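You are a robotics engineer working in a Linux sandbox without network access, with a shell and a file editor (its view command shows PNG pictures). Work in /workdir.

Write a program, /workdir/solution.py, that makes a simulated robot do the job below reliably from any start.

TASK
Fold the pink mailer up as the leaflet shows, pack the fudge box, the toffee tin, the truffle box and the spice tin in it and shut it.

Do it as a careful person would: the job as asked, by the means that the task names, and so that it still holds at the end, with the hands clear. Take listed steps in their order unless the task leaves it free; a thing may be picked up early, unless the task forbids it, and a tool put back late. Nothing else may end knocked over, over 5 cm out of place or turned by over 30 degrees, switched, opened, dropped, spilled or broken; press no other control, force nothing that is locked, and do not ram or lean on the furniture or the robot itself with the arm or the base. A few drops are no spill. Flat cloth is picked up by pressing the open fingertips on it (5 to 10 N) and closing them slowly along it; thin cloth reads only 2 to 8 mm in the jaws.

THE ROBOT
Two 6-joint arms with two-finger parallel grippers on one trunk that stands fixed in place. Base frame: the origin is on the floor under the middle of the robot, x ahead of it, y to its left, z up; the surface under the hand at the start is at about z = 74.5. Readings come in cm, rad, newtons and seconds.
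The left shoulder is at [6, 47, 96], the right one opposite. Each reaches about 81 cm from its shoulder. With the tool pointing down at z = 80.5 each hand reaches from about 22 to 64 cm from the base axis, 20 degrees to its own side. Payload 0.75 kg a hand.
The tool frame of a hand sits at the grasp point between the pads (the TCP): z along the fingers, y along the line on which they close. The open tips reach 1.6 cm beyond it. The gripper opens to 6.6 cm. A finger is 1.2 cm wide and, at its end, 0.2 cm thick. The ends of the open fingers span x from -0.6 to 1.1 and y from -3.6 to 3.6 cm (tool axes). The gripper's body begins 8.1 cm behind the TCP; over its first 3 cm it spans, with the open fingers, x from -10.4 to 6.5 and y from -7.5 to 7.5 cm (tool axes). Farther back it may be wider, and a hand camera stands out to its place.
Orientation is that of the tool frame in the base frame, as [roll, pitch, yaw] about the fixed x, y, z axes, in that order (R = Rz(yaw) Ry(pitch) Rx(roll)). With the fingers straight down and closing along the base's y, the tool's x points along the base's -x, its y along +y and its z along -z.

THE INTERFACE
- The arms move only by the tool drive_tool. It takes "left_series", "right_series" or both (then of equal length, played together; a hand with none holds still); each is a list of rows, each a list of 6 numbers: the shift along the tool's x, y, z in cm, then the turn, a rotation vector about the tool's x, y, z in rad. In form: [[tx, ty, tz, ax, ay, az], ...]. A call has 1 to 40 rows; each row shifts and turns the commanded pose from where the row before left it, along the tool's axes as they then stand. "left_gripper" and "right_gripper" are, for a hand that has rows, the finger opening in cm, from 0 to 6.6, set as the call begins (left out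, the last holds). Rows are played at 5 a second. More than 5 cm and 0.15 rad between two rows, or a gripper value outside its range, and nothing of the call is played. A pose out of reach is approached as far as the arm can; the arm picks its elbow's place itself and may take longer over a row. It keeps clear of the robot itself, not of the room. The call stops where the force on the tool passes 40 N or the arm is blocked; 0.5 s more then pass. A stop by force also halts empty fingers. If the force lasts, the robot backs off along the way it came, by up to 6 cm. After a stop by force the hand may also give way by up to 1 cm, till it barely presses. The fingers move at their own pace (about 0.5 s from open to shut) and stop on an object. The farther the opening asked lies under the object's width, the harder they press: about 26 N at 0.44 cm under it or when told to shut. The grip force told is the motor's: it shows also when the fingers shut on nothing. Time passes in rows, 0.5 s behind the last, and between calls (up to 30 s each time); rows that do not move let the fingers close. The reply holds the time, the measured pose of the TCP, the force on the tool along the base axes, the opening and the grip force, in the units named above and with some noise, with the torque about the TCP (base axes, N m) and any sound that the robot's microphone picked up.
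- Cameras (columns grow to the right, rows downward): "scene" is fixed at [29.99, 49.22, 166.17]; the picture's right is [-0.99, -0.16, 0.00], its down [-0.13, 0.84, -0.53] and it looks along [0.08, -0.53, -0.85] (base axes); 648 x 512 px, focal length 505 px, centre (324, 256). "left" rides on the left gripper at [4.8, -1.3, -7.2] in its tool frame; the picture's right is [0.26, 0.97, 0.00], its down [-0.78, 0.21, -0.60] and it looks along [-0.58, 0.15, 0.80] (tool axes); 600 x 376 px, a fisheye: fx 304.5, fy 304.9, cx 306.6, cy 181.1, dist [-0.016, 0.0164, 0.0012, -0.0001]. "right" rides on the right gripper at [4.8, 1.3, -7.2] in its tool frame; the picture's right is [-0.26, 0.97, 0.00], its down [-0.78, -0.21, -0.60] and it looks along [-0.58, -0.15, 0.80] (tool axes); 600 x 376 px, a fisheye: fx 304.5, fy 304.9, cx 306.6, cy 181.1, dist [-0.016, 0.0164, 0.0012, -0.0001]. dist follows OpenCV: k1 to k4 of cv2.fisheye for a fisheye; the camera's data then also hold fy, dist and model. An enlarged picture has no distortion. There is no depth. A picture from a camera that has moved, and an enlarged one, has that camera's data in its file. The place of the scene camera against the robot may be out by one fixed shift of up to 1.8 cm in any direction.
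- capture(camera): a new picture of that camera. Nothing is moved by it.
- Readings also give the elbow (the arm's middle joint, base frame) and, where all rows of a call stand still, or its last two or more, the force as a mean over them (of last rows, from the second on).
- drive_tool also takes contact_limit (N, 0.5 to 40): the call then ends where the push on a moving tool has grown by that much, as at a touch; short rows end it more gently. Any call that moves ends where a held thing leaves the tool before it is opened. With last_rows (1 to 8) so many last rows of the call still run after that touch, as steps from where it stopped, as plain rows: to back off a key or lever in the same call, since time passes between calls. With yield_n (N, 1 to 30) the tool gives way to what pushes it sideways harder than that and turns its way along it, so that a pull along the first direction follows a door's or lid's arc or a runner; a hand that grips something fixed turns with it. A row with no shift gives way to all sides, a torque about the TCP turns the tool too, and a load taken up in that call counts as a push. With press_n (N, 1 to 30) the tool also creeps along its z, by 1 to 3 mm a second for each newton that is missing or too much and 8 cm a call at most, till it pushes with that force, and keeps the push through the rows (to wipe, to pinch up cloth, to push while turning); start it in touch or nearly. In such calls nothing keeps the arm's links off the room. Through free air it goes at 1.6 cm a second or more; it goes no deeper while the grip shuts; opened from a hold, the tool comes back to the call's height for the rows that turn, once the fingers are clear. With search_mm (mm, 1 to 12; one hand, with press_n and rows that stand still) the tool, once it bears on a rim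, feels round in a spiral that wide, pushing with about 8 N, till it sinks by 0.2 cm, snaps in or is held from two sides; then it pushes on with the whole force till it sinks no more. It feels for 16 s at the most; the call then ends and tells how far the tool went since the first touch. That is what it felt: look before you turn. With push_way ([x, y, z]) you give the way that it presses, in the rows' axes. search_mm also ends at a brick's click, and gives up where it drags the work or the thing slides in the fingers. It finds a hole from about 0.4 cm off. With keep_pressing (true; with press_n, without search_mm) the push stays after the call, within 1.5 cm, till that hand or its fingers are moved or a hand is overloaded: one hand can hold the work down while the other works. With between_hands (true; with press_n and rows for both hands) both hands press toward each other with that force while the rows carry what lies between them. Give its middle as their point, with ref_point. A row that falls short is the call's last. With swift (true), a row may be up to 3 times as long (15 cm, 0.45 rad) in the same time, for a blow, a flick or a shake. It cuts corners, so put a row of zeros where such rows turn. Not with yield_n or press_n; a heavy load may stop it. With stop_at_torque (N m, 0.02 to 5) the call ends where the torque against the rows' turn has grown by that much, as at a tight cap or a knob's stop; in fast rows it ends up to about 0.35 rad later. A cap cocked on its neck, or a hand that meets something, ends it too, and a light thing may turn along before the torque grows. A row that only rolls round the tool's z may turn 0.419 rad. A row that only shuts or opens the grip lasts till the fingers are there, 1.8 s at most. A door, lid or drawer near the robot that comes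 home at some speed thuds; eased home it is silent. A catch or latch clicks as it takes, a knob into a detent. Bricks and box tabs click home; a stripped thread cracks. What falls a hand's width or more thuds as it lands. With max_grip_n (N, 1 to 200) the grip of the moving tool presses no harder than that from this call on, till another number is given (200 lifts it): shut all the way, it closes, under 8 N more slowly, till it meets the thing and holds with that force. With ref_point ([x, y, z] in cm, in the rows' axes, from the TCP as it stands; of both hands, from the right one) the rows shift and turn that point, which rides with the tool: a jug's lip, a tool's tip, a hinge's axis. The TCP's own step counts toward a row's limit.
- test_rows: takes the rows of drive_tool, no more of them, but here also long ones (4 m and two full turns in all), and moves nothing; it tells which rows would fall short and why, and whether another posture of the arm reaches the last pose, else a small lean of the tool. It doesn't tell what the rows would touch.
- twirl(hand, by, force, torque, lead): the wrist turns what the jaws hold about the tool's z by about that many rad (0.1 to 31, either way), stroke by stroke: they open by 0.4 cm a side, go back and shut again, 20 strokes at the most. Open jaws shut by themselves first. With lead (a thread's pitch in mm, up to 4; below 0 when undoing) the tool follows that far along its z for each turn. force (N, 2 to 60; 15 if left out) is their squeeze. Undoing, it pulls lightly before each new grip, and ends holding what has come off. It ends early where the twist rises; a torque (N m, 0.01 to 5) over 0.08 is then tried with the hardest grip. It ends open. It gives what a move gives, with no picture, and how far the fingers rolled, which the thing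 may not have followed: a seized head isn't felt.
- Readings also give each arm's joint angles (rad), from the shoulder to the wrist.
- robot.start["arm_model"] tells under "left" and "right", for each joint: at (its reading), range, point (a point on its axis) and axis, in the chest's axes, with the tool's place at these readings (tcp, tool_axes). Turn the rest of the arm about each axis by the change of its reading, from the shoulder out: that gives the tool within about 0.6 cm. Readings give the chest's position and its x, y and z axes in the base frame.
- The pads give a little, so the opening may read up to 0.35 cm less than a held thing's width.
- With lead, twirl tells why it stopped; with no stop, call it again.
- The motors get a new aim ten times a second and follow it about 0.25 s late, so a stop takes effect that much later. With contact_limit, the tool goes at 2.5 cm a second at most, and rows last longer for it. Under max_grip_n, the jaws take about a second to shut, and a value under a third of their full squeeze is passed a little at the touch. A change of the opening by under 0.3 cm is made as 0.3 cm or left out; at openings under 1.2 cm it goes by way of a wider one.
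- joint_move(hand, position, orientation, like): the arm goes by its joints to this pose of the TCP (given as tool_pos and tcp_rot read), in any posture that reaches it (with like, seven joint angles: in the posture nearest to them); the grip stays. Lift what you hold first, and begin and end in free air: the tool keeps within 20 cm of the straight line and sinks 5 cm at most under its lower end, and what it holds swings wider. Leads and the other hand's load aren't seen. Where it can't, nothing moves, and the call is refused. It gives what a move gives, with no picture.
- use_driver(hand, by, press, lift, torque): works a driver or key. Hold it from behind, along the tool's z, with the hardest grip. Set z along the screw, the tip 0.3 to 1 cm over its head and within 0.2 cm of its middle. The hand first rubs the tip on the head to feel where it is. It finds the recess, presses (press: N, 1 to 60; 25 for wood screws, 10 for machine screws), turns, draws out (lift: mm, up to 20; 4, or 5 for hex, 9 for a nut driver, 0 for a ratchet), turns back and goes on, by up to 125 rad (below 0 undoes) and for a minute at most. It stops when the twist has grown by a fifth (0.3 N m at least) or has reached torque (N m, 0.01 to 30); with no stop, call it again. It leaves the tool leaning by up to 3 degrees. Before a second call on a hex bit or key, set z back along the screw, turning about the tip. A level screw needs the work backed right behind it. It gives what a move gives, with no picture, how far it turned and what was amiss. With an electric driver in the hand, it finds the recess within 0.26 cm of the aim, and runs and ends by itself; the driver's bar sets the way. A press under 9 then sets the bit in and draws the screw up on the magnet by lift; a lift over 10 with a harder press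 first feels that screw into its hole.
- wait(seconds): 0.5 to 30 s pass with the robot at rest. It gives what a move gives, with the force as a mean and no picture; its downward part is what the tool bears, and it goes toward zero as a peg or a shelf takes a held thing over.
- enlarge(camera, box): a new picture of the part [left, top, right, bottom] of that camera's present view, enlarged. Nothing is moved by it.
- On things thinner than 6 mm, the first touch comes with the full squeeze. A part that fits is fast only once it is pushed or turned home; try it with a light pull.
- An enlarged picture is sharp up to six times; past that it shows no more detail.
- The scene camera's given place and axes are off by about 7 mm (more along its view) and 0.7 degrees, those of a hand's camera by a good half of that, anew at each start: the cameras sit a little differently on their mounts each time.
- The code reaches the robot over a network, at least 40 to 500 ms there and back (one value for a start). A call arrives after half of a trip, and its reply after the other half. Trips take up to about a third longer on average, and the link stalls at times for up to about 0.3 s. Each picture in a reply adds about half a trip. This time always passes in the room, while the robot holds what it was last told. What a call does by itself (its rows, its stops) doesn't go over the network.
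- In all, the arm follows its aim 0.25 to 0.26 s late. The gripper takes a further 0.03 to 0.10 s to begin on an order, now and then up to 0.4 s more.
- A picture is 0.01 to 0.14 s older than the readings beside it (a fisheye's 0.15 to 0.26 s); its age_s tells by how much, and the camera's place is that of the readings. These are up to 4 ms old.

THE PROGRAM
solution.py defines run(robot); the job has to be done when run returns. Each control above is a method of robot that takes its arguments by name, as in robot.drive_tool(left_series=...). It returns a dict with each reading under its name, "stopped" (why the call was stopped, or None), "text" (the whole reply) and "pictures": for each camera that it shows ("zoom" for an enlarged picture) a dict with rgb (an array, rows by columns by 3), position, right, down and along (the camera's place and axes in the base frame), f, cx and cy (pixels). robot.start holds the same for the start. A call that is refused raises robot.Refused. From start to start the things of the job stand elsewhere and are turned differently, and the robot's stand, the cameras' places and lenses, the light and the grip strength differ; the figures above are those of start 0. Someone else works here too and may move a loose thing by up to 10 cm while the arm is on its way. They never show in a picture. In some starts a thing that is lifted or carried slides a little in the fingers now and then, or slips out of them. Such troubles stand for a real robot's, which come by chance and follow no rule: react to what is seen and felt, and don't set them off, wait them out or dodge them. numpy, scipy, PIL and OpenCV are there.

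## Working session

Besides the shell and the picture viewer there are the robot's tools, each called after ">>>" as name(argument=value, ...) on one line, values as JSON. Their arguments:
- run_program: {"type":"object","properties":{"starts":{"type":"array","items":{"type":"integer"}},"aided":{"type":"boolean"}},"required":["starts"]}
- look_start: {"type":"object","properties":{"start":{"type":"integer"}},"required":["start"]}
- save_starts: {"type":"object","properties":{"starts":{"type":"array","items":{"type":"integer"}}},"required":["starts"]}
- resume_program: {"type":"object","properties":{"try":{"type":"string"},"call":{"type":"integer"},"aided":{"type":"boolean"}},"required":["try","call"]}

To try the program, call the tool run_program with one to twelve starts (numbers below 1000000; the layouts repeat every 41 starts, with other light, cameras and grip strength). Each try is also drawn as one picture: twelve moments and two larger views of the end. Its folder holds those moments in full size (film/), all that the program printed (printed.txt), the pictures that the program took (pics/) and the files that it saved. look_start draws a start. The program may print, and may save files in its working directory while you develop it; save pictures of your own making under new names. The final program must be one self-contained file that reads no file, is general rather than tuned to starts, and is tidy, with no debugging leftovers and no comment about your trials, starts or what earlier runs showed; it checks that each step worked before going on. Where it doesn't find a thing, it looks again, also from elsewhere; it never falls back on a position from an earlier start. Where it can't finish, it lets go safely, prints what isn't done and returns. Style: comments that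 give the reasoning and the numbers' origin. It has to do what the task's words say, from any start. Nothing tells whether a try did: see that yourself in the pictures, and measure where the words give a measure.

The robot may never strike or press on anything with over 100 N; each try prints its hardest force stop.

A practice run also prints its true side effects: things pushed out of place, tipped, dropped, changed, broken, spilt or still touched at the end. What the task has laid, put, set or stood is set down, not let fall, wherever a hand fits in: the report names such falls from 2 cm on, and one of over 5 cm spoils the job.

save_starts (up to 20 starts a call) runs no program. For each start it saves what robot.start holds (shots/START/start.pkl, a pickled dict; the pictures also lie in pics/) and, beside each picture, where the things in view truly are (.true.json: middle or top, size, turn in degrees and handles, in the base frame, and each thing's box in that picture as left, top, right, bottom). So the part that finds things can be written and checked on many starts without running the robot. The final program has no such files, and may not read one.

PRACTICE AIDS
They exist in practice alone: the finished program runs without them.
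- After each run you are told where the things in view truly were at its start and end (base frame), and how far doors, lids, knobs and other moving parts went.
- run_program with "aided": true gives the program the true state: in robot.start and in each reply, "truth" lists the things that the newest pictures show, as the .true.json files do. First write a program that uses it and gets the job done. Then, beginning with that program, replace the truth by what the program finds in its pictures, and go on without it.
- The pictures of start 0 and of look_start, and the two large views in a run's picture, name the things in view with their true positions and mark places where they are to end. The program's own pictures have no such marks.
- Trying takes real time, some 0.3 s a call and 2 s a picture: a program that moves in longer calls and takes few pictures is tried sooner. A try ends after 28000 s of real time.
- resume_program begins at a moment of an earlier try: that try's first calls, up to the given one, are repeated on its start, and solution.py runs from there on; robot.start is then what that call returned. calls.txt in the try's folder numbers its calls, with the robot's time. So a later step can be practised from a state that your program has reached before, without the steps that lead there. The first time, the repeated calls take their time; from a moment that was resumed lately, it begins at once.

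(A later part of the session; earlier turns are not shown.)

```bash
cd /workdir; ls; wc -l src/*.py dev/wrap.py tools/dry.py; cat src/1_geometry.py
```

```text
dev
final.py
pics
runs
shots
solution.py
src
start0
tools
   366 src/1_geometry.py
   223 src/2_vision.py
    52 src/3_items.py
   332 src/4_motion.py
   108 src/5_look.py
   432 src/6_fold.py
   172 src/7_close.py
   134 dev/wrap.py
    27 tools/dry.py
  1846 total
"""Folds the pink mailer, packs the two boxes and the two tins in it and shuts it.

The mailer is kept as a model of hinged panels that is fitted to the hand cameras' pictures after
every move. Each move is laid out in the mailer's own frame, checked in the pictures and done again
if it has not taken. Lengths are in cm, forces in N, joints in rad and all other angles in degrees.
"""
import itertools
import re
from collections import namedtuple

import cv2
import numpy as np
from scipy.ndimage import map_coordinates
from scipy.spatial import cKDTree
from scipy.spatial.transform import Rotation

X, Y, Z = np.eye(3)
TABLE = 74.5
SLAB_FACE, SLAB_BOTTOM, SLAB_TOP = 17.35, 76.0, 81.3    # the plate that the arms stand on
DOWN = np.diag([-1.0, 1.0, -1.0])                       # fingers down, closing along y
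OPEN = 6.6


class Setback(Exception):
    """A move could not be carried through; the hands withdraw and it may be done again."""


class GiveUp(Exception):
    """The job cannot be finished."""


# ---------------------------------------------------------------------------------- geometry

def unit(vector):
    return np.asarray(vector, float) / np.linalg.norm(vector)


def rot(axis, degrees):
    x, y, z = unit(axis)
    cross, angle = np.array([[0, -z, y], [z, 0, -x], [-y, x, 0]]), np.radians(degrees)
    return np.eye(3) + np.sin(angle) * cross + (1 - np.cos(angle)) * cross @ cross


def spin(axis, angle):
    """Rotations about the axis 0, 1 or 2 by an array of angles in rad."""
    out, i, j = np.zeros(np.shape(angle) + (3, 3)), (axis + 1) % 3, (axis + 2) % 3
    out[..., axis, axis] = 1
    out[..., i, i] = out[..., j, j] = np.cos(angle)
    out[..., j, i], out[..., i, j] = np.sin(angle), -np.sin(angle)
    return out


def rotvec(matrix):
    return Rotation.from_matrix(matrix).as_rotvec()


def matrix_of(vector):
    return Rotation.from_rotvec(vector).as_matrix()


def tool_axes(z, y):
    """Tool axes with the fingers along z, closing as nearly along y as may be."""
    z = unit(z)
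    y = unit(y - z * (z @ y))
    return np.c_[np.cross(y, z), y, z]


def pieces(start, end, step, turn):
    """Number of equal pieces, none longer than step or turning more than turn, between two poses."""
    length = np.linalg.norm(end[0] - start[0]) / step
    return max(1, int(np.ceil(max(length, np.linalg.norm(rotvec(start[1].T @ end[1])) / turn))))


def between(start, end, count):
    """Positions and axes of count poses that lead evenly from start to end."""
    share = np.arange(1, count + 1)[:, None] / count
    return start[0] + share * (end[0] - start[0]), start[1] @ matrix_of(share * rotvec(start[1].T @ end[1]))


def twists(axes, points=None):
    """Motions as rows (velocity of the origin, spin): shifts along the axes or turns about them."""
    axes = np.atleast_2d(axes)
    return np.c_[axes, 0 * axes] if points is None else np.c_[np.cross(points, axes), axes]


def edge_points(outline, step):
    """Points along a closed outline with the direction of their edge."""
    points, directions = [], []
    for a, b in zip(outline, np.roll(outline, -1, 0)):
        count = max(1, round(np.linalg.norm(b - a) / step))
        points += [a + (b - a) * (i + 0.5) / count for i in range(count)]
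        directions += [unit(b - a)] * count
    return np.array(points), np.array(directions)


# -------------------------------------------------------------------------------------- arms

# From the robot's arm model. The third of its seven joints stays at zero, which leaves six.
UPPER_ARM, ELBOW_BEND, FOREARM, WRIST_TO_TCP = 30.585, 0.196, 30.0, 19.98
JOINT_LOW = np.array([-3.05, -1.82, ELBOW_BEND + 0.15, -3.05, 0.12, -3.05])   # short of a straight elbow or wrist
JOINT_HIGH = np.array([3.05, 1.22, 3.11, 3.05, 2.2, 3.05])
JOINT_STIFFNESS = np.array([160, 200, 200, 50, 150, 8.0])   # N m per rad, measured by pressing on the table


def shoulder(side):
    return np.array([6.0, 47.0 * side, 96.0])


def chain(side, q):
    """Tool position, tool axes, elbow, wrist and the six joint axes at the joint angles q (..., 6)."""
    base = spin(2, q[..., 0])
    fore = base @ spin(1, q[..., 1] + q[..., 2])
    rolled = fore @ spin(2, q[..., 3])
    tool = rolled @ spin(1, q[..., 4]) @ spin(2, q[..., 5])
    elbow = shoulder(side) + UPPER_ARM * (base @ spin(1, q[..., 1] + ELBOW_BEND))[..., 2]
    wrist = elbow + FOREARM * fore[..., 2]
    axes = [base[..., 2], base[..., 1], base[..., 1], fore[..., 2], rolled[..., 1], tool[..., 2]]
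    return wrist + WRIST_TO_TCP * tool[..., 2], tool, elbow, wrist, np.stack(axes, -2)


def pose_of(side, q):
    return chain(side, q)[:2]


def joint_twists(side, q):
    _, _, elbow, wrist, axes = chain(side, q)
    return twists(axes, np.array([shoulder(side), shoulder(side), elbow, wrist, wrist, wrist]))


def joints_for(side, position, axes):
    """Joint angles, elbow up, for tool poses (..., 3) and (..., 3, 3)."""
    reach = position - WRIST_TO_TCP * axes[..., 2] - shoulder(side)
    out, bearing = np.hypot(reach[..., 0], reach[..., 1]), np.arctan2(reach[..., 1], reach[..., 0])
    cosine = (out ** 2 + reach[..., 2] ** 2 - UPPER_ARM ** 2 - FOREARM ** 2) / (2 * UPPER_ARM * FOREARM)
    elbow = np.arccos(np.clip(cosine, -1, 1))
    upper = np.arctan2(out, reach[..., 2]) - np.arctan2(FOREARM * np.sin(elbow), UPPER_ARM + FOREARM * np.cos(elbow))
    wrist = np.swapaxes(spin(2, bearing) @ spin(1, upper + elbow), -1, -2) @ axes
    return np.stack([bearing, upper - ELBOW_BEND, elbow + ELBOW_BEND, np.arctan2(wrist[..., 1, 2], wrist[..., 0, 2]),
                     np.arccos(np.clip(wrist[..., 2, 2], -1, 1)), np.arctan2(wrist[..., 2, 1], -wrist[..., 2, 0])], -1)


def joint_margin(q):
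    return np.minimum(q - JOINT_LOW, JOINT_HIGH - q).min(-1)


def loaded(side, q, force, point):
    """Aims at which the soft joints, held at q (n, 6), press with the tool point with these forces."""
    def place(angles):
        position, axes = pose_of(side, angles)
        return position + axes @ point

    metres_per_rad = (place(q[:, None] + 1e-5 * np.eye(6)) - place(q)[:, None]) * 1e3
    return q + (metres_per_rad * np.broadcast_to(force, (len(q), 3))[:, None]).sum(2) / JOINT_STIFFNESS


def tip(finger=0, opening=0.0):
    """Tool point at the end of the finger on the +y (1) or -y (-1) side, or of both when shut."""
    return np.array([0.25, finger * (opening / 2 + 0.06), 1.6])


def lean(side, tilt, bearing=90, roll=0):
    """Tool axes for a hand that leans by tilt: to the given side at bearing 90, toward -x at 0."""
    return rot(Z, side * (90 - bearing)) @ rot(X, -side * tilt) @ DOWN @ rot(Z, side * roll)


def hand_balls(side, opening):
    """The hand as balls (x, y, z, radius) in tool axes; the sizes are read off its pictures."""
    finger = ((1.2, (0.2,), 0.35, 0.45), (2.4, (-0.45, 0.6), 0.7, 0.55), (3.6, (-0.9, 0.8), 1.0, 0.7),
              (5.0, (-1.4, 1.0), 1.35, 0.9), (6.8, (-2, 0, 1.6), 1.7, 1.05), (8.3, (-1, 1), 1.7, 1.1))
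    fingers = [(x, sign * (opening / 2 + y), 1.6 - back, radius)
               for sign in (1, -1) for back, xs, y, radius in finger for x in xs]
    rail = [(x, y, -8.7, 1.6) for x in (-0.8, 0.8) for y in np.linspace(-6.4, 6.4, 7)]
    bracket = [(-9.3, -0.8, -11.3, 2.3), (-9.3, 0.8, -11.3, 2.3), (-7.6, 0, -12.7, 2.5), (-4.5, 0, -12.2, 1.6)]
    camera = [(5.3, -1.3 * side, -8, 1.5), (3.3, -side, -9, 1.2)]
    return np.array(fingers + rail + bracket + camera + [(0, 0, -12, 3.3), (0, 0, -16, 3.3), (0, 0, -20, 3.6)])


def arm_balls(side, q, opening):
    """Centres (n, balls, 3) and radii of the balls of hand and forearm at the joint angles q (n, 6)."""
    position, axes, elbow, wrist, _ = chain(side, q)
    hand = hand_balls(side, opening)
    forearm = wrist[:, None] + np.linspace(0.15, 1, 6)[:, None] * (elbow - wrist)[:, None]
    centres = position[:, None] + hand[:, :3] @ np.swapaxes(axes, 1, 2)
    return np.concatenate([centres, forearm], 1), np.r_[hand[:, 3], np.full(6, 4.0)]


def ball_gap(centres, radii, others, other_radii):
    """Least gap between each of n sets of balls (n, a, 3) and the set others (b, 3)."""
    middle = others.mean(0)
    a, b = (centres - middle).astype(np.float32), (others - middle).astype(np.float32)
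    distance = np.sqrt(np.maximum((a ** 2).sum(-1)[..., None] + (b ** 2).sum(-1) - 2 * a @ b.T, 0))
    return ((distance - other_radii).min(-1) - radii).min(-1)


# ------------------------------------------------------------------------------- the mailer

# The flat blank, measured in pictures from above. Its frame lies in the middle of the floor's
# underside: u toward the lid, v to the left, w up. A panel has a parent, a point of its crease,
# the direction in which it extends from the crease, and an outline; it folds upward.
CARD = 0.3
HALF_DEPTH, WALL_HEIGHT, LID_LENGTH = 5.65, 5.85, 10.92
LID_ROOT = HALF_DEPTH + WALL_HEIGHT
FLAP_ROOT = LID_ROOT + LID_LENGTH


def on_side(side, part):
    return ('left ' if side > 0 else 'right ') + part


def cut_blank():
    def mirrored(outline):
        return [(u, -v) for u, v in outline[::-1]]

    ear = [(6.0, 9.0), (11.27, 9.0), (11.09, 11.77), (9.69, 14.23), (6.4, 14.23), (6.0, 13.83)]
    middle = {
        'floor': (None, 0, 0, [(5.65, 9.3), (-5.65, 9.3)]),
        'front': ('floor', -HALF_DEPTH, -1, [(-5.65, 9), (-11.48, 9), (-11.48, 1.05), (-10.74, 0.74), (-10.43, 0.01)]),
        'back': ('floor', HALF_DEPTH, 1, [(11.5, 9.0), (5.65, 9.0)]),
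        'lid': ('back', LID_ROOT, 1, [(22.42, 8.15), (11.5, 8.15)]),
        'flap': ('lid', FLAP_ROOT, 1, [(27.65, 5.6), (27.48, 6.4), (27, 7.1), (26.3, 7.57), (25.5, 7.73), (22.42, 7.73)])}
    lateral = {
        'outer': ('floor', 9.3, [(-5.65, 9.3), (5.65, 9.3), (5.82, 9.9), (5.82, 15.1), (-5.82, 15.1), (-5.82, 9.9)]),
        'top': ('outer', 15.1, [(-5.4, 15.1), (5.4, 15.1), (5.37, 15.8), (-5.37, 15.8)]),
        'inner': ('top', 15.8, [(-5.37, 15.8), (5.37, 15.8), (5.08, 21.35), (-5.08, 21.35)]),
        'back ear': ('back', 9.0, ear),
        'front ear': ('front', 9.0, [(-u, v) for u, v in ear[::-1]]),
        'wing': ('lid', 8.15, [(11.75, 8.15), (21.75, 8.15), (20.08, 13.05), (16.4, 13.05), (15.0, 12.25),
                               (13.8, 11.4), (12.9, 10.57), (12.25, 9.75), (11.85, 8.93)])}
    panels = {name: (parent, u * X, way * X, np.array(half + mirrored(half)))
              for name, (parent, u, way, half) in middle.items()}
    for side, (name, (parent, v, outline)) in itertools.product((1, -1), lateral.items()):
        panels[on_side(side, name)] = (on_side(side, parent) if parent in lateral else parent, side * v * Y, side * Y,
                                       np.array(outline if side > 0 else mirrored(outline)))
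    return panels


PANELS = cut_blank()
NAMES = list(PANELS)
CREASES = NAMES[1:]
PARENT = [NAMES.index(PANELS[name][0] or name) for name in NAMES]
CREASE_POINT = np.array([PANELS[name][1] + CARD / 2 * Z for name in NAMES])
CREASE_AXIS = np.array([np.cross(PANELS[name][2], Z) for name in NAMES])
PANEL_BOX = np.array([[PANELS[name][3].min(0), PANELS[name][3].max(0)] for name in NAMES])
SLOTS = [np.array([(1.8, 8.42), (4.16, 8.42), (4.16, 8.89), (1.8, 8.89)]) * (a, b) for a in (1, -1) for b in (1, -1)]


def ancestry():
    """[i, j] tells whether the panel i turns with the crease of the panel j."""
    moves = np.eye(len(NAMES), dtype=bool)
    for i, parent in enumerate(PARENT):
        moves[i] |= moves[parent]
    return moves


def blank_chart():
    """The number of the panel (-1 for none) under each square millimetre of the flat blank."""
    chart = np.full((600, 600), -1, np.int32)
    for i, name in enumerate(NAMES):
        cv2.fillPoly(chart, [np.round(PANELS[name][3][:, ::-1] * 10 + 300).astype(np.int32)], i)
    return chart


MOVES_WITH, CHART = ancestry(), blank_chart()


def panel_at(points):
    cells = np.clip(np.nan_to_num(points[..., :2]) * 10 + 300.5, 0, 599).astype(int)
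    return CHART[cells[..., 0], cells[..., 1]]


def blank_edges():
    """Samples of all outlines: panel, point, direction, outward direction, and crease (0 if cut)."""
    columns = []
    loops = [(i, PANELS[name][3], 1) for i, name in enumerate(NAMES)] + [(0, slot, -1) for slot in SLOTS]
    for i, outline, sense in loops:
        points, along = edge_points(outline, 0.5)
        outward = along[:, ::-1] * (1, -1) * sense * np.sign(cv2.contourArea(outline.astype(np.float32), True))
        beyond = panel_at(points + 0.15 * outward)
        joined = (np.take(PARENT, beyond) == i) | (beyond == PARENT[i])
        crease = np.where((beyond >= 0) & joined & (sense > 0), np.maximum(beyond, i), 0)
        tabs = (np.abs(points[:, 1]) > 21.3) & (np.abs(np.abs(points[:, 0]) - 3) < 1.1)
        columns.append([part[~tabs] for part in (np.full(len(points), i), points, along, outward, crease)])
    return [np.concatenate(part) for part in zip(*columns)]


def blank_outlines():
    """Corners of all panels with points between them (a fisheye bends lines): panel, point, starts."""
    outlines = [np.concatenate([np.linspace(a, b, int(np.linalg.norm(b - a) / 3) + 1, endpoint=False)
                                for a, b in zip(PANELS[name][3], np.roll(PANELS[name][3], -1, 0))]) for name in NAMES]
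    counts = [len(outline) for outline in outlines]
    return np.repeat(np.arange(len(NAMES)), counts), np.concatenate(outlines), np.cumsum(counts)[:-1]


EDGE_PANEL, EDGE_POINT, EDGE_ALONG, EDGE_OUT, EDGE_CREASE = blank_edges()
OUTLINE_PANEL, OUTLINE_POINT, OUTLINE_STARTS = blank_outlines()
Edges = namedtuple('Edges', 'panel points pixels normals bare weights')     # bare: no card lies behind it


def panel_frames(angles):
    """Axes and origins that take each panel from the flat blank to its place in the mailer's frame."""
    turns = matrix_of(CREASE_AXIS * np.radians([angles.get(name, 0.0) for name in NAMES])[:, None])
    shifts = CREASE_POINT - np.einsum('kij,kj->ki', turns, CREASE_POINT)
    for i in range(1, len(NAMES)):
        shifts[i] = shifts[PARENT[i]] + turns[PARENT[i]] @ shifts[i]
        turns[i] = turns[PARENT[i]] @ turns[i]
    return turns, shifts


def card_point(panel, angles, point):
    """Where a point given on the flat blank comes to lie when the creases stand at these angles."""
    turns, shifts = panel_frames(angles)
    return turns[NAMES.index(panel)] @ np.array(point, float) + shifts[NAMES.index(panel)]


class Mailer:
    """Place, heading and crease angles of the mailer."""

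    def __init__(self, x, y, yaw, angles=()):
        self.origin, self.yaw, self.axes = np.array([x, y, TABLE]), yaw, rot(Z, yaw)
        self.angles = {**dict.fromkeys(CREASES, 0.0), **dict(angles)}

    def vector(self):
        return np.r_[self.origin[:2], self.yaw, [self.angles[name] for name in CREASES]]

    @staticmethod
    def from_vector(vector):
        return Mailer(*vector[:3], zip(CREASES, vector[3:]))

    def folded(self, angles):
        return Mailer(*self.origin[:2], self.yaw, {**self.angles, **angles})

    def frames(self):
        turns, shifts = panel_frames(self.angles)
        return self.axes @ turns, self.origin + shifts @ self.axes.T

    def twists(self):
        """The motion for a change of each number of the vector by one."""
        turns, shifts = self.frames()
        axes = np.einsum('kij,kj->ki', turns, CREASE_AXIS)[1:]
        points = (np.einsum('kij,kj->ki', turns, CREASE_POINT) + shifts)[1:]
        return np.r_[twists([X, Y]), np.radians(twists(np.r_[[Z], axes], np.r_[[self.origin], points]))]

    def to_base(self, points):
        return self.origin + np.asarray(points, float) @ self.axes.T

    def tool_pose(self, points, axes, tips):
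        """Poses in the base frame that put the tool points tips at points of the mailer's frame."""
        return self.to_base(points - np.einsum('...ij,...j->...i', axes, tips)), self.axes @ axes

    def rim(self):
        """Points along the panels' outlines, on their undersides."""
        turns, shifts = self.frames()
        return np.einsum('nij,nj->ni', turns[EDGE_PANEL, :, :2], EDGE_POINT) + shifts[EDGE_PANEL]

    def gap(self, points):
        """Distance of points from the nearest panel, each taken as its bounding rectangle."""
        least = np.full(points.shape[:-1], 99.0)
        for name, turn, shift, (low, high) in zip(NAMES, *self.frames(), PANEL_BOX):
            local = (points - shift) @ turn
            beside = np.maximum(np.maximum(low - local[..., :2], local[..., :2] - high), 0)
            if name.endswith('wing'):       # its rear corner is cut away
                beside[..., 0] = np.maximum(beside[..., 0], 0.7 * (np.abs(local[..., 1]) - local[..., 0] + 2.5))
            least = np.minimum(least, np.sqrt((beside ** 2).sum(-1) + (local[..., 2] - CARD / 2) ** 2) - CARD / 2)
        return least
```

```bash
cd /workdir; cat src/4_motion.py
```

```text
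# ------------------------------------------------------------------------------------ moving

# Friction and weight leave each joint off its aim (rad): by the first row after a move upward
# in its angle, by the second after a move downward. Measured in free air and refined on the way.
JOINT_LAG = np.array([[-3.5, -8, -13, -4.5, -2, -4], [3.5, 30, 4, 4.5, 8, 4]]) * 1e-3


class Arm:
    """An arm's readings, its calibration and its last orders, the joints kept as the motors count them."""

    def __init__(self, name, side, start):
        self.name, self.side, self.errors, self.lag = name, side, np.zeros(12), JOINT_LAG.copy()
        self.grip, self.load_radius = OPEN, 0.0
        self.read(start)
        self.commanded = self.wanted = self.measured
        camera, (position, axes) = start['pictures'][name], pose_of(side, self.measured)
        self.mount = axes.T @ (camera['position'] - position), axes.T @ np.c_[camera['right'], camera['down'], camera['along']]

    def read(self, reply):
        axes = Rotation.from_euler('xyz', reply[self.name + '_tcp_rot']).as_matrix()
        self.measured = joints_for(self.side, np.array(reply[self.name + '_tool_pos']), axes)
        self.opening = reply[self.name + '_opening']

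    @property
    def q(self):
        return self.measured + self.errors[:6]

    @property
    def goal(self):
        return self.wanted + self.errors[:6]

    def pose(self):
        return pose_of(self.side, self.q)

    def balls(self, q, opening):
        centres, radii = arm_balls(self.side, q, opening)
        if self.load_radius:
            return np.concatenate([centres, pose_of(self.side, q)[0][:, None]], 1), np.r_[radii, self.load_radius]
        return centres, radii

    def line(self, poses, step):
        """Joint angles for straight moves from the present goal through these poses."""
        poses = [pose_of(self.side, self.goal), *poses]
        parts = [between(a, b, pieces(a, b, step, 0.11)) for a, b in zip(poses, poses[1:])]
        return joints_for(self.side, *(np.concatenate(part) for part in zip(*parts)))

    def orders(self, path, count, raw):
        """Wanted and commanded joints for count rows: the command runs ahead by the expected lag."""
        wanted = np.r_[path, np.repeat(path[-1:], count - len(path), 0)] - self.errors[:6]
        steps = np.diff(np.r_[[self.wanted], wanted], axis=0)
        if joint_margin(path).min() < -0.1 or np.abs(steps).max() > 2:
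            raise Setback(f'out of the {self.name} arm\'s reach')
        leads = [self.commanded - self.wanted]
        for step in steps:
            leads.append(np.clip(leads[-1] + 12 * step, -self.lag[1], -self.lag[0]))
        return wanted, wanted if raw else wanted + leads[1:]

    def learn_lag(self, path):
        """After a move through free air: the lag of each joint in the direction in which it last went."""
        run = np.zeros(6)
        for step in np.diff(path, axis=0):
            run = np.where(run * step >= 0, run + step, step)
        surprise = np.clip(self.measured - self.commanded - self.lag, -0.01, 0.01)
        self.lag = np.clip(self.lag + 0.5 * surprise * [run > 0.02, run < -0.02], JOINT_LAG - 0.02, JOINT_LAG + 0.02)
        self.lag[1] = self.lag.max(0)
        self.wanted = self.measured


class Stroke:
    """Way points of a hand in the mailer's frame: the point that the tool point tips goes to, the
    tool's axes, the opening on the way there and the force with which it is to push."""

    def __init__(self, points, axes, tips=tip(), grips=0.0, loads=0.0, cost=0.0):
        self.points, self.cost, count = np.array(points, float), cost, len(points)
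        self.axes, self.grips = np.broadcast_to(axes, (count, 3, 3)), np.broadcast_to(grips, count)
        self.tips, self.loads = np.broadcast_to(tips, (count, 3)), np.broadcast_to(loads, (count, 3))

    def __getitem__(self, part):
        return Stroke(self.points[part], self.axes[part], self.tips[part], self.grips[part], self.loads[part], self.cost)

    def pose(self, mailer, i):
        return mailer.tool_pose(self.points[i], self.axes[i], self.tips[i])


Plan = namedtuple('Plan', 'cost arm stroke holder')
HOLDER_LEANS = [(0, 90)] + list(itertools.product((13, 25, 33, 40), range(10, 200, 30)))


def crowding(gap):
    """Cost of passing something with this gap."""
    return np.exp(-np.maximum(gap, -20) / 1.2)


def joint_line(side, corners):
    """Rows along straight lines in joint space, each as long as one row of the drive may be."""
    rows = []
    for start, end in zip(corners, corners[1:]):
        share = np.linspace(0, 1, 41)
        position, axes = pose_of(side, start + share[:, None] * (end - start))
        turns = np.linalg.norm(rotvec(np.swapaxes(axes[:-1], 1, 2) @ axes[1:]), axis=1)
        lengths = np.maximum(np.linalg.norm(np.diff(position, axis=0), axis=1) / 4.2, turns / 0.135)
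        spent = np.r_[0, np.cumsum(np.maximum(lengths, np.abs(end - start).max() / 8))]
        rows.append(start + np.interp(np.linspace(0, spent[-1], int(spent[-1]) + 2)[1:], spent, share)[:, None] * (end - start))
    return np.concatenate(rows)


class Hands:
    """Moves both arms about the mailer and the things round it."""

    def __init__(self, robot):
        self.robot, self.random = robot, np.random.default_rng(0)
        self.left, self.right = self.arms = [Arm(name, side, robot.start) for name, side in (('left', 1), ('right', -1))]
        self.mailer, self.room = Mailer(30, 0, 0), Room()

    def other(self, arm):
        return self.right if arm is self.left else self.left

    def play(self, paths, grips=None, hold=1, raw=False, resumes=3, **options):
        """Drives the arms along their rows of joint angles and waits for hold rows more."""
        count = max(len(path) for path in paths.values()) + hold
        orders = {arm: arm.orders(np.asarray(path), count, raw) for arm, path in paths.items()}
        poses = {arm: list(zip(*pose_of(arm.side, np.r_[[arm.commanded], orders[arm][1]]))) for arm in paths}
        rows, sources = {arm: [] for arm in paths}, []
        for i in range(count):
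            split = max(pieces(*poses[arm][i:i + 2], 4.9, 0.148) for arm in paths)
            sources += [i] * split
            for arm in paths:
                chain_of_poses = [poses[arm][i], *zip(*between(*poses[arm][i:i + 2], split))]
                rows[arm] += [np.r_[a[1].T @ (b[0] - a[0]), rotvec(a[1].T @ b[1])].tolist()
                              for a, b in zip(chain_of_poses, chain_of_poses[1:])]
        for arm, grip in (grips or {}).items():
            arm.grip = options[arm.name + '_gripper'] = float(np.clip(grip, 0, OPEN))
        for first in range(0, len(sources), 40):
            reply = self.robot.drive_tool(**{arm.name + '_series': rows[arm][first:first + 40] for arm in paths}, **options)
            for arm in self.arms:
                arm.read(reply)
            if reply['stopped']:
                for arm in self.arms:       # a stop takes the push off both arms
                    arm.commanded = arm.wanted = arm.measured
                row = re.search(r'row (\d+)', reply['stopped'])
                # Springy card that slides off a finger is reported like a lost load.
                if 'left the tool' not in reply['stopped'] or any(arm.load_radius for arm in paths) or not resumes:
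                    raise Setback(reply['stopped'])
                done = sources[min(first + int(row.group(1)) - 1, len(sources) - 1) if row else first]
                rest = {arm: path[min(done, len(path) - 1):] for arm, path in paths.items()}
                return self.play(rest, None, hold, raw, resumes - 1, **options)
        for arm, (wanted, commanded) in orders.items():
            arm.wanted, arm.commanded = arm.measured if raw else wanted[-1], commanded[-1]

    def set_grip(self, arms, opening, hold=2, **options):
        self.play({arm: arm.goal[None] for arm in arms}, dict.fromkeys(arms, opening), hold, **options)

    def push(self, arms, force, hold=1):
        """The fingertips press with this force from where they are."""
        self.play({arm: loaded(arm.side, arm.q[None], force, tip()) for arm in arms}, hold=hold)

    def let_go(self, arms, opening, back=7.0):
        """Takes the push off, opens the fingers and draws them back along themselves."""
        self.play({arm: arm.q[None] for arm in arms}, dict.fromkeys(arms, opening))
        self.withdraw(arms, back=back)

    def withdraw(self, arms, back=0.0, up=0.0):
        paths = {}
        for arm in arms:
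            position, axes = arm.pose()
            path = arm.line([(position, axes), (position - back * axes[:, 2] + up * Z, axes)], 1.7)
            paths[arm] = path[:1 + int(np.cumprod(joint_margin(path[1:]) > -0.08).sum())]
        self.play(paths, hold=0)

    def anchor(self, arm):
        """Rows are steps from the robot's own aim, which shifts where it could not follow: sets it anew."""
        position, axes = pose_of(arm.side, arm.commanded)
        arm.read(self.robot.joint_move(hand=arm.name, position=position.tolist(), like=np.insert(arm.commanded, 2, 0).tolist(),
                                       orientation=Rotation.from_matrix(axes).as_euler('xyz').tolist()))
        arm.wanted = arm.measured

    # Travel through free air.

    def fixed_gap(self, arm, q, centres, sink=0.0):
        """Distance of the balls' centres from the room and from the slab, which the robot shuns by
        another centimetre, going by its own readings."""
        as_read = centres + (pose_of(arm.side, q - arm.errors[:6])[0] - pose_of(arm.side, q)[0])[..., None, :]
        slab = np.hypot(np.maximum(as_read[..., 0] - SLAB_FACE - 1, 0), np.maximum(as_read[..., 2] - SLAB_TOP - 0.1 - sink, 0))
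        return np.minimum(slab, self.room.gap(centres))

    def gaps(self, arm, q, opening, other_q):
        """Room left round the arm at each row, with the other arm at other_q."""
        centres, radii = arm.balls(q, opening)
        gap = np.minimum(np.minimum(self.mailer.gap(centres), centres[..., 2] - TABLE), self.fixed_gap(arm, q, centres))
        others, other_radii = self.other(arm).balls(other_q[None], OPEN)
        return np.minimum((gap - radii).min(1), ball_gap(centres, radii, others[0], other_radii) - 1)

    def route(self, arm, goal, opening, other_q):
        """Rows to the goal that keep 2.5 cm of room, or near their ends as much as there is; or None."""
        ends = np.array([arm.q, goal])
        end_gaps, (positions, axes) = self.gaps(arm, ends, opening, other_q) - 0.3, pose_of(arm.side, ends)

        def is_clear(rows):
            rows = np.r_[rows, (rows + np.r_[ends[:1], rows[:-1]]) / 2]
            away = np.linalg.norm(pose_of(arm.side, rows)[0][:, None] - positions, axis=2)
            return (self.gaps(arm, rows, opening, other_q) >= np.minimum(2.5, (end_gaps + 0.15 * away).min(1))).all()

        detours = [joint_line(arm.side, ends)]
        if is_clear(detours[0]):
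            return detours[0]
        for i in range(240):        # by way of points drawn back from the ends, ever farther afield
            back, up = self.random.uniform(0, (8, 8 + i / 12), (2, 2)).T[..., None]
            aside = self.random.normal(size=(2, 3)) * (i / 50, i / 50, 0)
            stops = joints_for(arm.side, positions - back * axes[..., 2] + up * Z + aside, axes)
            stops = (stops[:1], stops[1:], stops)[i % 3]
            if joint_margin(stops).min() > 0:
                detours.append(joint_line(arm.side, [ends[0], *stops, goal]))
        return next((rows for rows in sorted(detours[1:], key=len) if is_clear(rows)), None)

    def stay_apart(self, paths):
        count = max(len(path) for path in paths.values())
        left, right = (arm.balls(paths[arm][np.minimum(np.arange(count), len(paths[arm]) - 1)], OPEN) for arm in self.arms)
        gaps = [ball_gap(left[0][i:i + 1], left[1], right[0][i], right[1])[0] for i in range(count)]
        return min(gaps) > min(4, gaps[0] - 0.3, gaps[-1] - 0.3)

    def travel(self, poses, grips=None, may_park=True):
        """Takes the hands to these poses, together where their ways do not meet."""
        goals, grips = {arm: joints_for(arm.side, *pose) for arm, pose in poses.items()}, grips or {}
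        if min(joint_margin(goal) for goal in goals.values()) < -0.05:
            raise Setback('a pose is out of reach')
        for order in itertools.permutations(goals):
            places, paths = {arm: arm.q for arm in self.arms}, {}
            for arm in order:
                others, other_radii = self.other(arm).balls(places[self.other(arm)][None], 0)
                if ball_gap(*arm.balls(goals[arm][None], 0), others[0], other_radii)[0] > (-1 if arm is order[-1] else 2):
                    paths[arm] = self.route(arm, goals[arm], max(arm.grip, grips.get(arm, 0)), places[self.other(arm)])
                if paths.get(arm) is None:
                    break
                places[arm] = goals[arm]
            else:
                for part in [paths] if len(paths) == 2 and self.stay_apart(paths) else [{arm: paths[arm]} for arm in order]:
                    starts = {arm: arm.q for arm in part}
                    self.play(part, {arm: grips[arm] for arm in part if arm in grips})
                    for arm in part:
                        arm.learn_lag(np.r_[[starts[arm]], part[arm]])
                return
        if len(goals) < 2 or not may_park:
            raise Setback('no free way')
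        self.travel({arm: self.parking(arm) for arm in goals}, may_park=False)
        self.travel(poses, grips, may_park=False)

    @staticmethod
    def parking(arm):
        return np.array([32, 31 * arm.side, 100.0]), DOWN

    # Strokes on the card.

    def rate(self, arm, strokes, shapes, bare, sink):
        """Cost of each stroke by the room that it leaves, with the balls that it sweeps.

        shapes gives the creases' angles at each way point; the hand may touch the card within bare of
        its tool point; it may come sink nearer to the slab's top, as a pressing hand stands higher than told.
        """
        points, axes, tips = (np.array([getattr(stroke, part) for stroke in strokes]) for part in ('points', 'axes', 'tips'))
        q = joints_for(arm.side, *self.mailer.tool_pose(points, axes, tips))
        margin = np.where(np.abs(np.diff(q, axis=1)).max((1, 2), initial=0) < 1.5, joint_margin(q).min(1), -1)
        card, fixed, swept = [], [], []
        for i, grip in enumerate(strokes[0].grips):
            centres, radii = arm_balls(arm.side, q[:, i], grip)
            own = np.r_[hand_balls(arm.side, grip)[:, :3], np.full((6, 3), 99)]
            touching = 9.0 * (np.linalg.norm(own - tips[:, i, None], axis=2) < bare)
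            for shape in shapes if len(points[0]) == 1 else shapes[i:i + 1]:
                card.append(self.mailer.folded(shape).gap(centres) + touching - radii)
            table = centres[..., 2] - TABLE + 9.0 * (np.abs(own[:, 2]) < 6)
            fixed.append(np.minimum(table, self.fixed_gap(arm, q[:, i], centres, sink)) - radii)
            swept.append(centres)
        room = np.c_[np.min(card, (0, 2)) + 0.8, np.min(fixed, (0, 2)) + 0.3, 12 * margin]
        cost = crowding(room).sum(1) + 20 * (margin < 0) + [stroke.cost for stroke in strokes]
        return cost, np.concatenate(swept, 1), np.tile(radii, len(swept))

    def plan(self, arm, strokes, shapes, spots=(), bare=4.0, sink=0.0, beside=None):
        """The stroke that leaves most room, and how the other hand is to hold the card down at one of
        the spots (u, v) meanwhile; without spots, beside is that arm's posture if it is near."""
        costs, swept, radii = self.rate(arm, strokes, shapes, bare, sink)
        other, holders = self.other(arm), [None]
        if len(spots):
            holders = [Stroke([(*spot, CARD)], lean(other.side, tilt, bearing, roll), cost=0.06 * rank + 0.002 * tilt)
                       for rank, spot in enumerate(spots) for tilt, bearing in HOLDER_LEANS for roll in (0, -45, 45, -90, 90)]
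            holder_costs, holder_balls, holder_radii = self.rate(other, holders, shapes, 2.2, 2.0)
        else:
            holder_balls, holder_radii = arm_balls(other.side, (joints_for(other.side, *self.parking(other)) if beside is None else beside)[None], 0)
            holder_costs = np.zeros(1)
        kept, plans = np.argsort(holder_costs)[:200], []
        for i in np.argsort(costs)[:8]:
            totals = costs[i] + holder_costs[kept] + crowding(ball_gap(holder_balls[kept], holder_radii, swept[i], radii) - 0.7)
            plans.append(Plan(totals.min(), arm, strokes[i], holders[kept[totals.argmin()]]))
        return min(plans, key=lambda plan: plan.cost)

    def approach(self, strokes, park=False):
        """Travels to the strokes' first way points; with park, a hand that has none gets out of the way."""
        poses = {arm: stroke.pose(self.mailer, 0) for arm, stroke in strokes.items()}
        parked = {arm: self.parking(arm) for arm in self.arms if park}
        self.travel({**parked, **poses}, {arm: stroke.grips[0] for arm, stroke in strokes.items()})

    def follow(self, strokes, step=1.2, hold=1, **options):
        """Goes on from the strokes' first way points to their last, in one call for each opening."""
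        paths, count = {arm: [] for arm in strokes}, len(next(iter(strokes.values())).points)
        for i in range(1, count):
            ends = {arm: (stroke.pose(self.mailer, i - 1), stroke.pose(self.mailer, i)) for arm, stroke in strokes.items()}
            rows = max(pieces(*pair, step, 0.11) for pair in ends.values())
            for arm, stroke in strokes.items():
                loads = np.linspace(stroke.loads[i - 1], stroke.loads[i], rows + 1)[1:] @ self.mailer.axes.T
                paths[arm] += list(loaded(arm.side, joints_for(arm.side, *between(*ends[arm], rows)), loads, stroke.tips[i]))
            if i == count - 1 or any(stroke.grips[i + 1] != stroke.grips[i] for stroke in strokes.values()):
                self.play({arm: np.array(path) for arm, path in paths.items()},
                          {arm: stroke.grips[i] for arm, stroke in strokes.items()}, hold, **options)
                paths = {arm: [] for arm in strokes}

    @staticmethod
    def descent(spot, force):
        """The stroke that sets the shut fingertips on a spot from above and presses."""
        return Stroke(spot.points + np.outer((2.5, 0, 0, 0), Z), spot.axes, loads=np.outer((0, 0, 0.5, 1), -force * Z))

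    def begin(self, plan, force=20):
        """Brings the working hand to its start and has the other press the card to the table.

        20 N hold against the few newtons that a crease takes and stay clear of the force stop.
        """
        if plan.cost > 20:
            raise Setback('no room for the move')
        if plan.holder is None:
            return self.approach({plan.arm: plan.stroke}, park=True)
        holder, descent = self.other(plan.arm), self.descent(plan.holder, force)
        self.approach({holder: descent, plan.arm: plan.stroke})
        self.follow({holder: descent}, 0.8)
        self.push([holder], -force * Z, hold=0)
```

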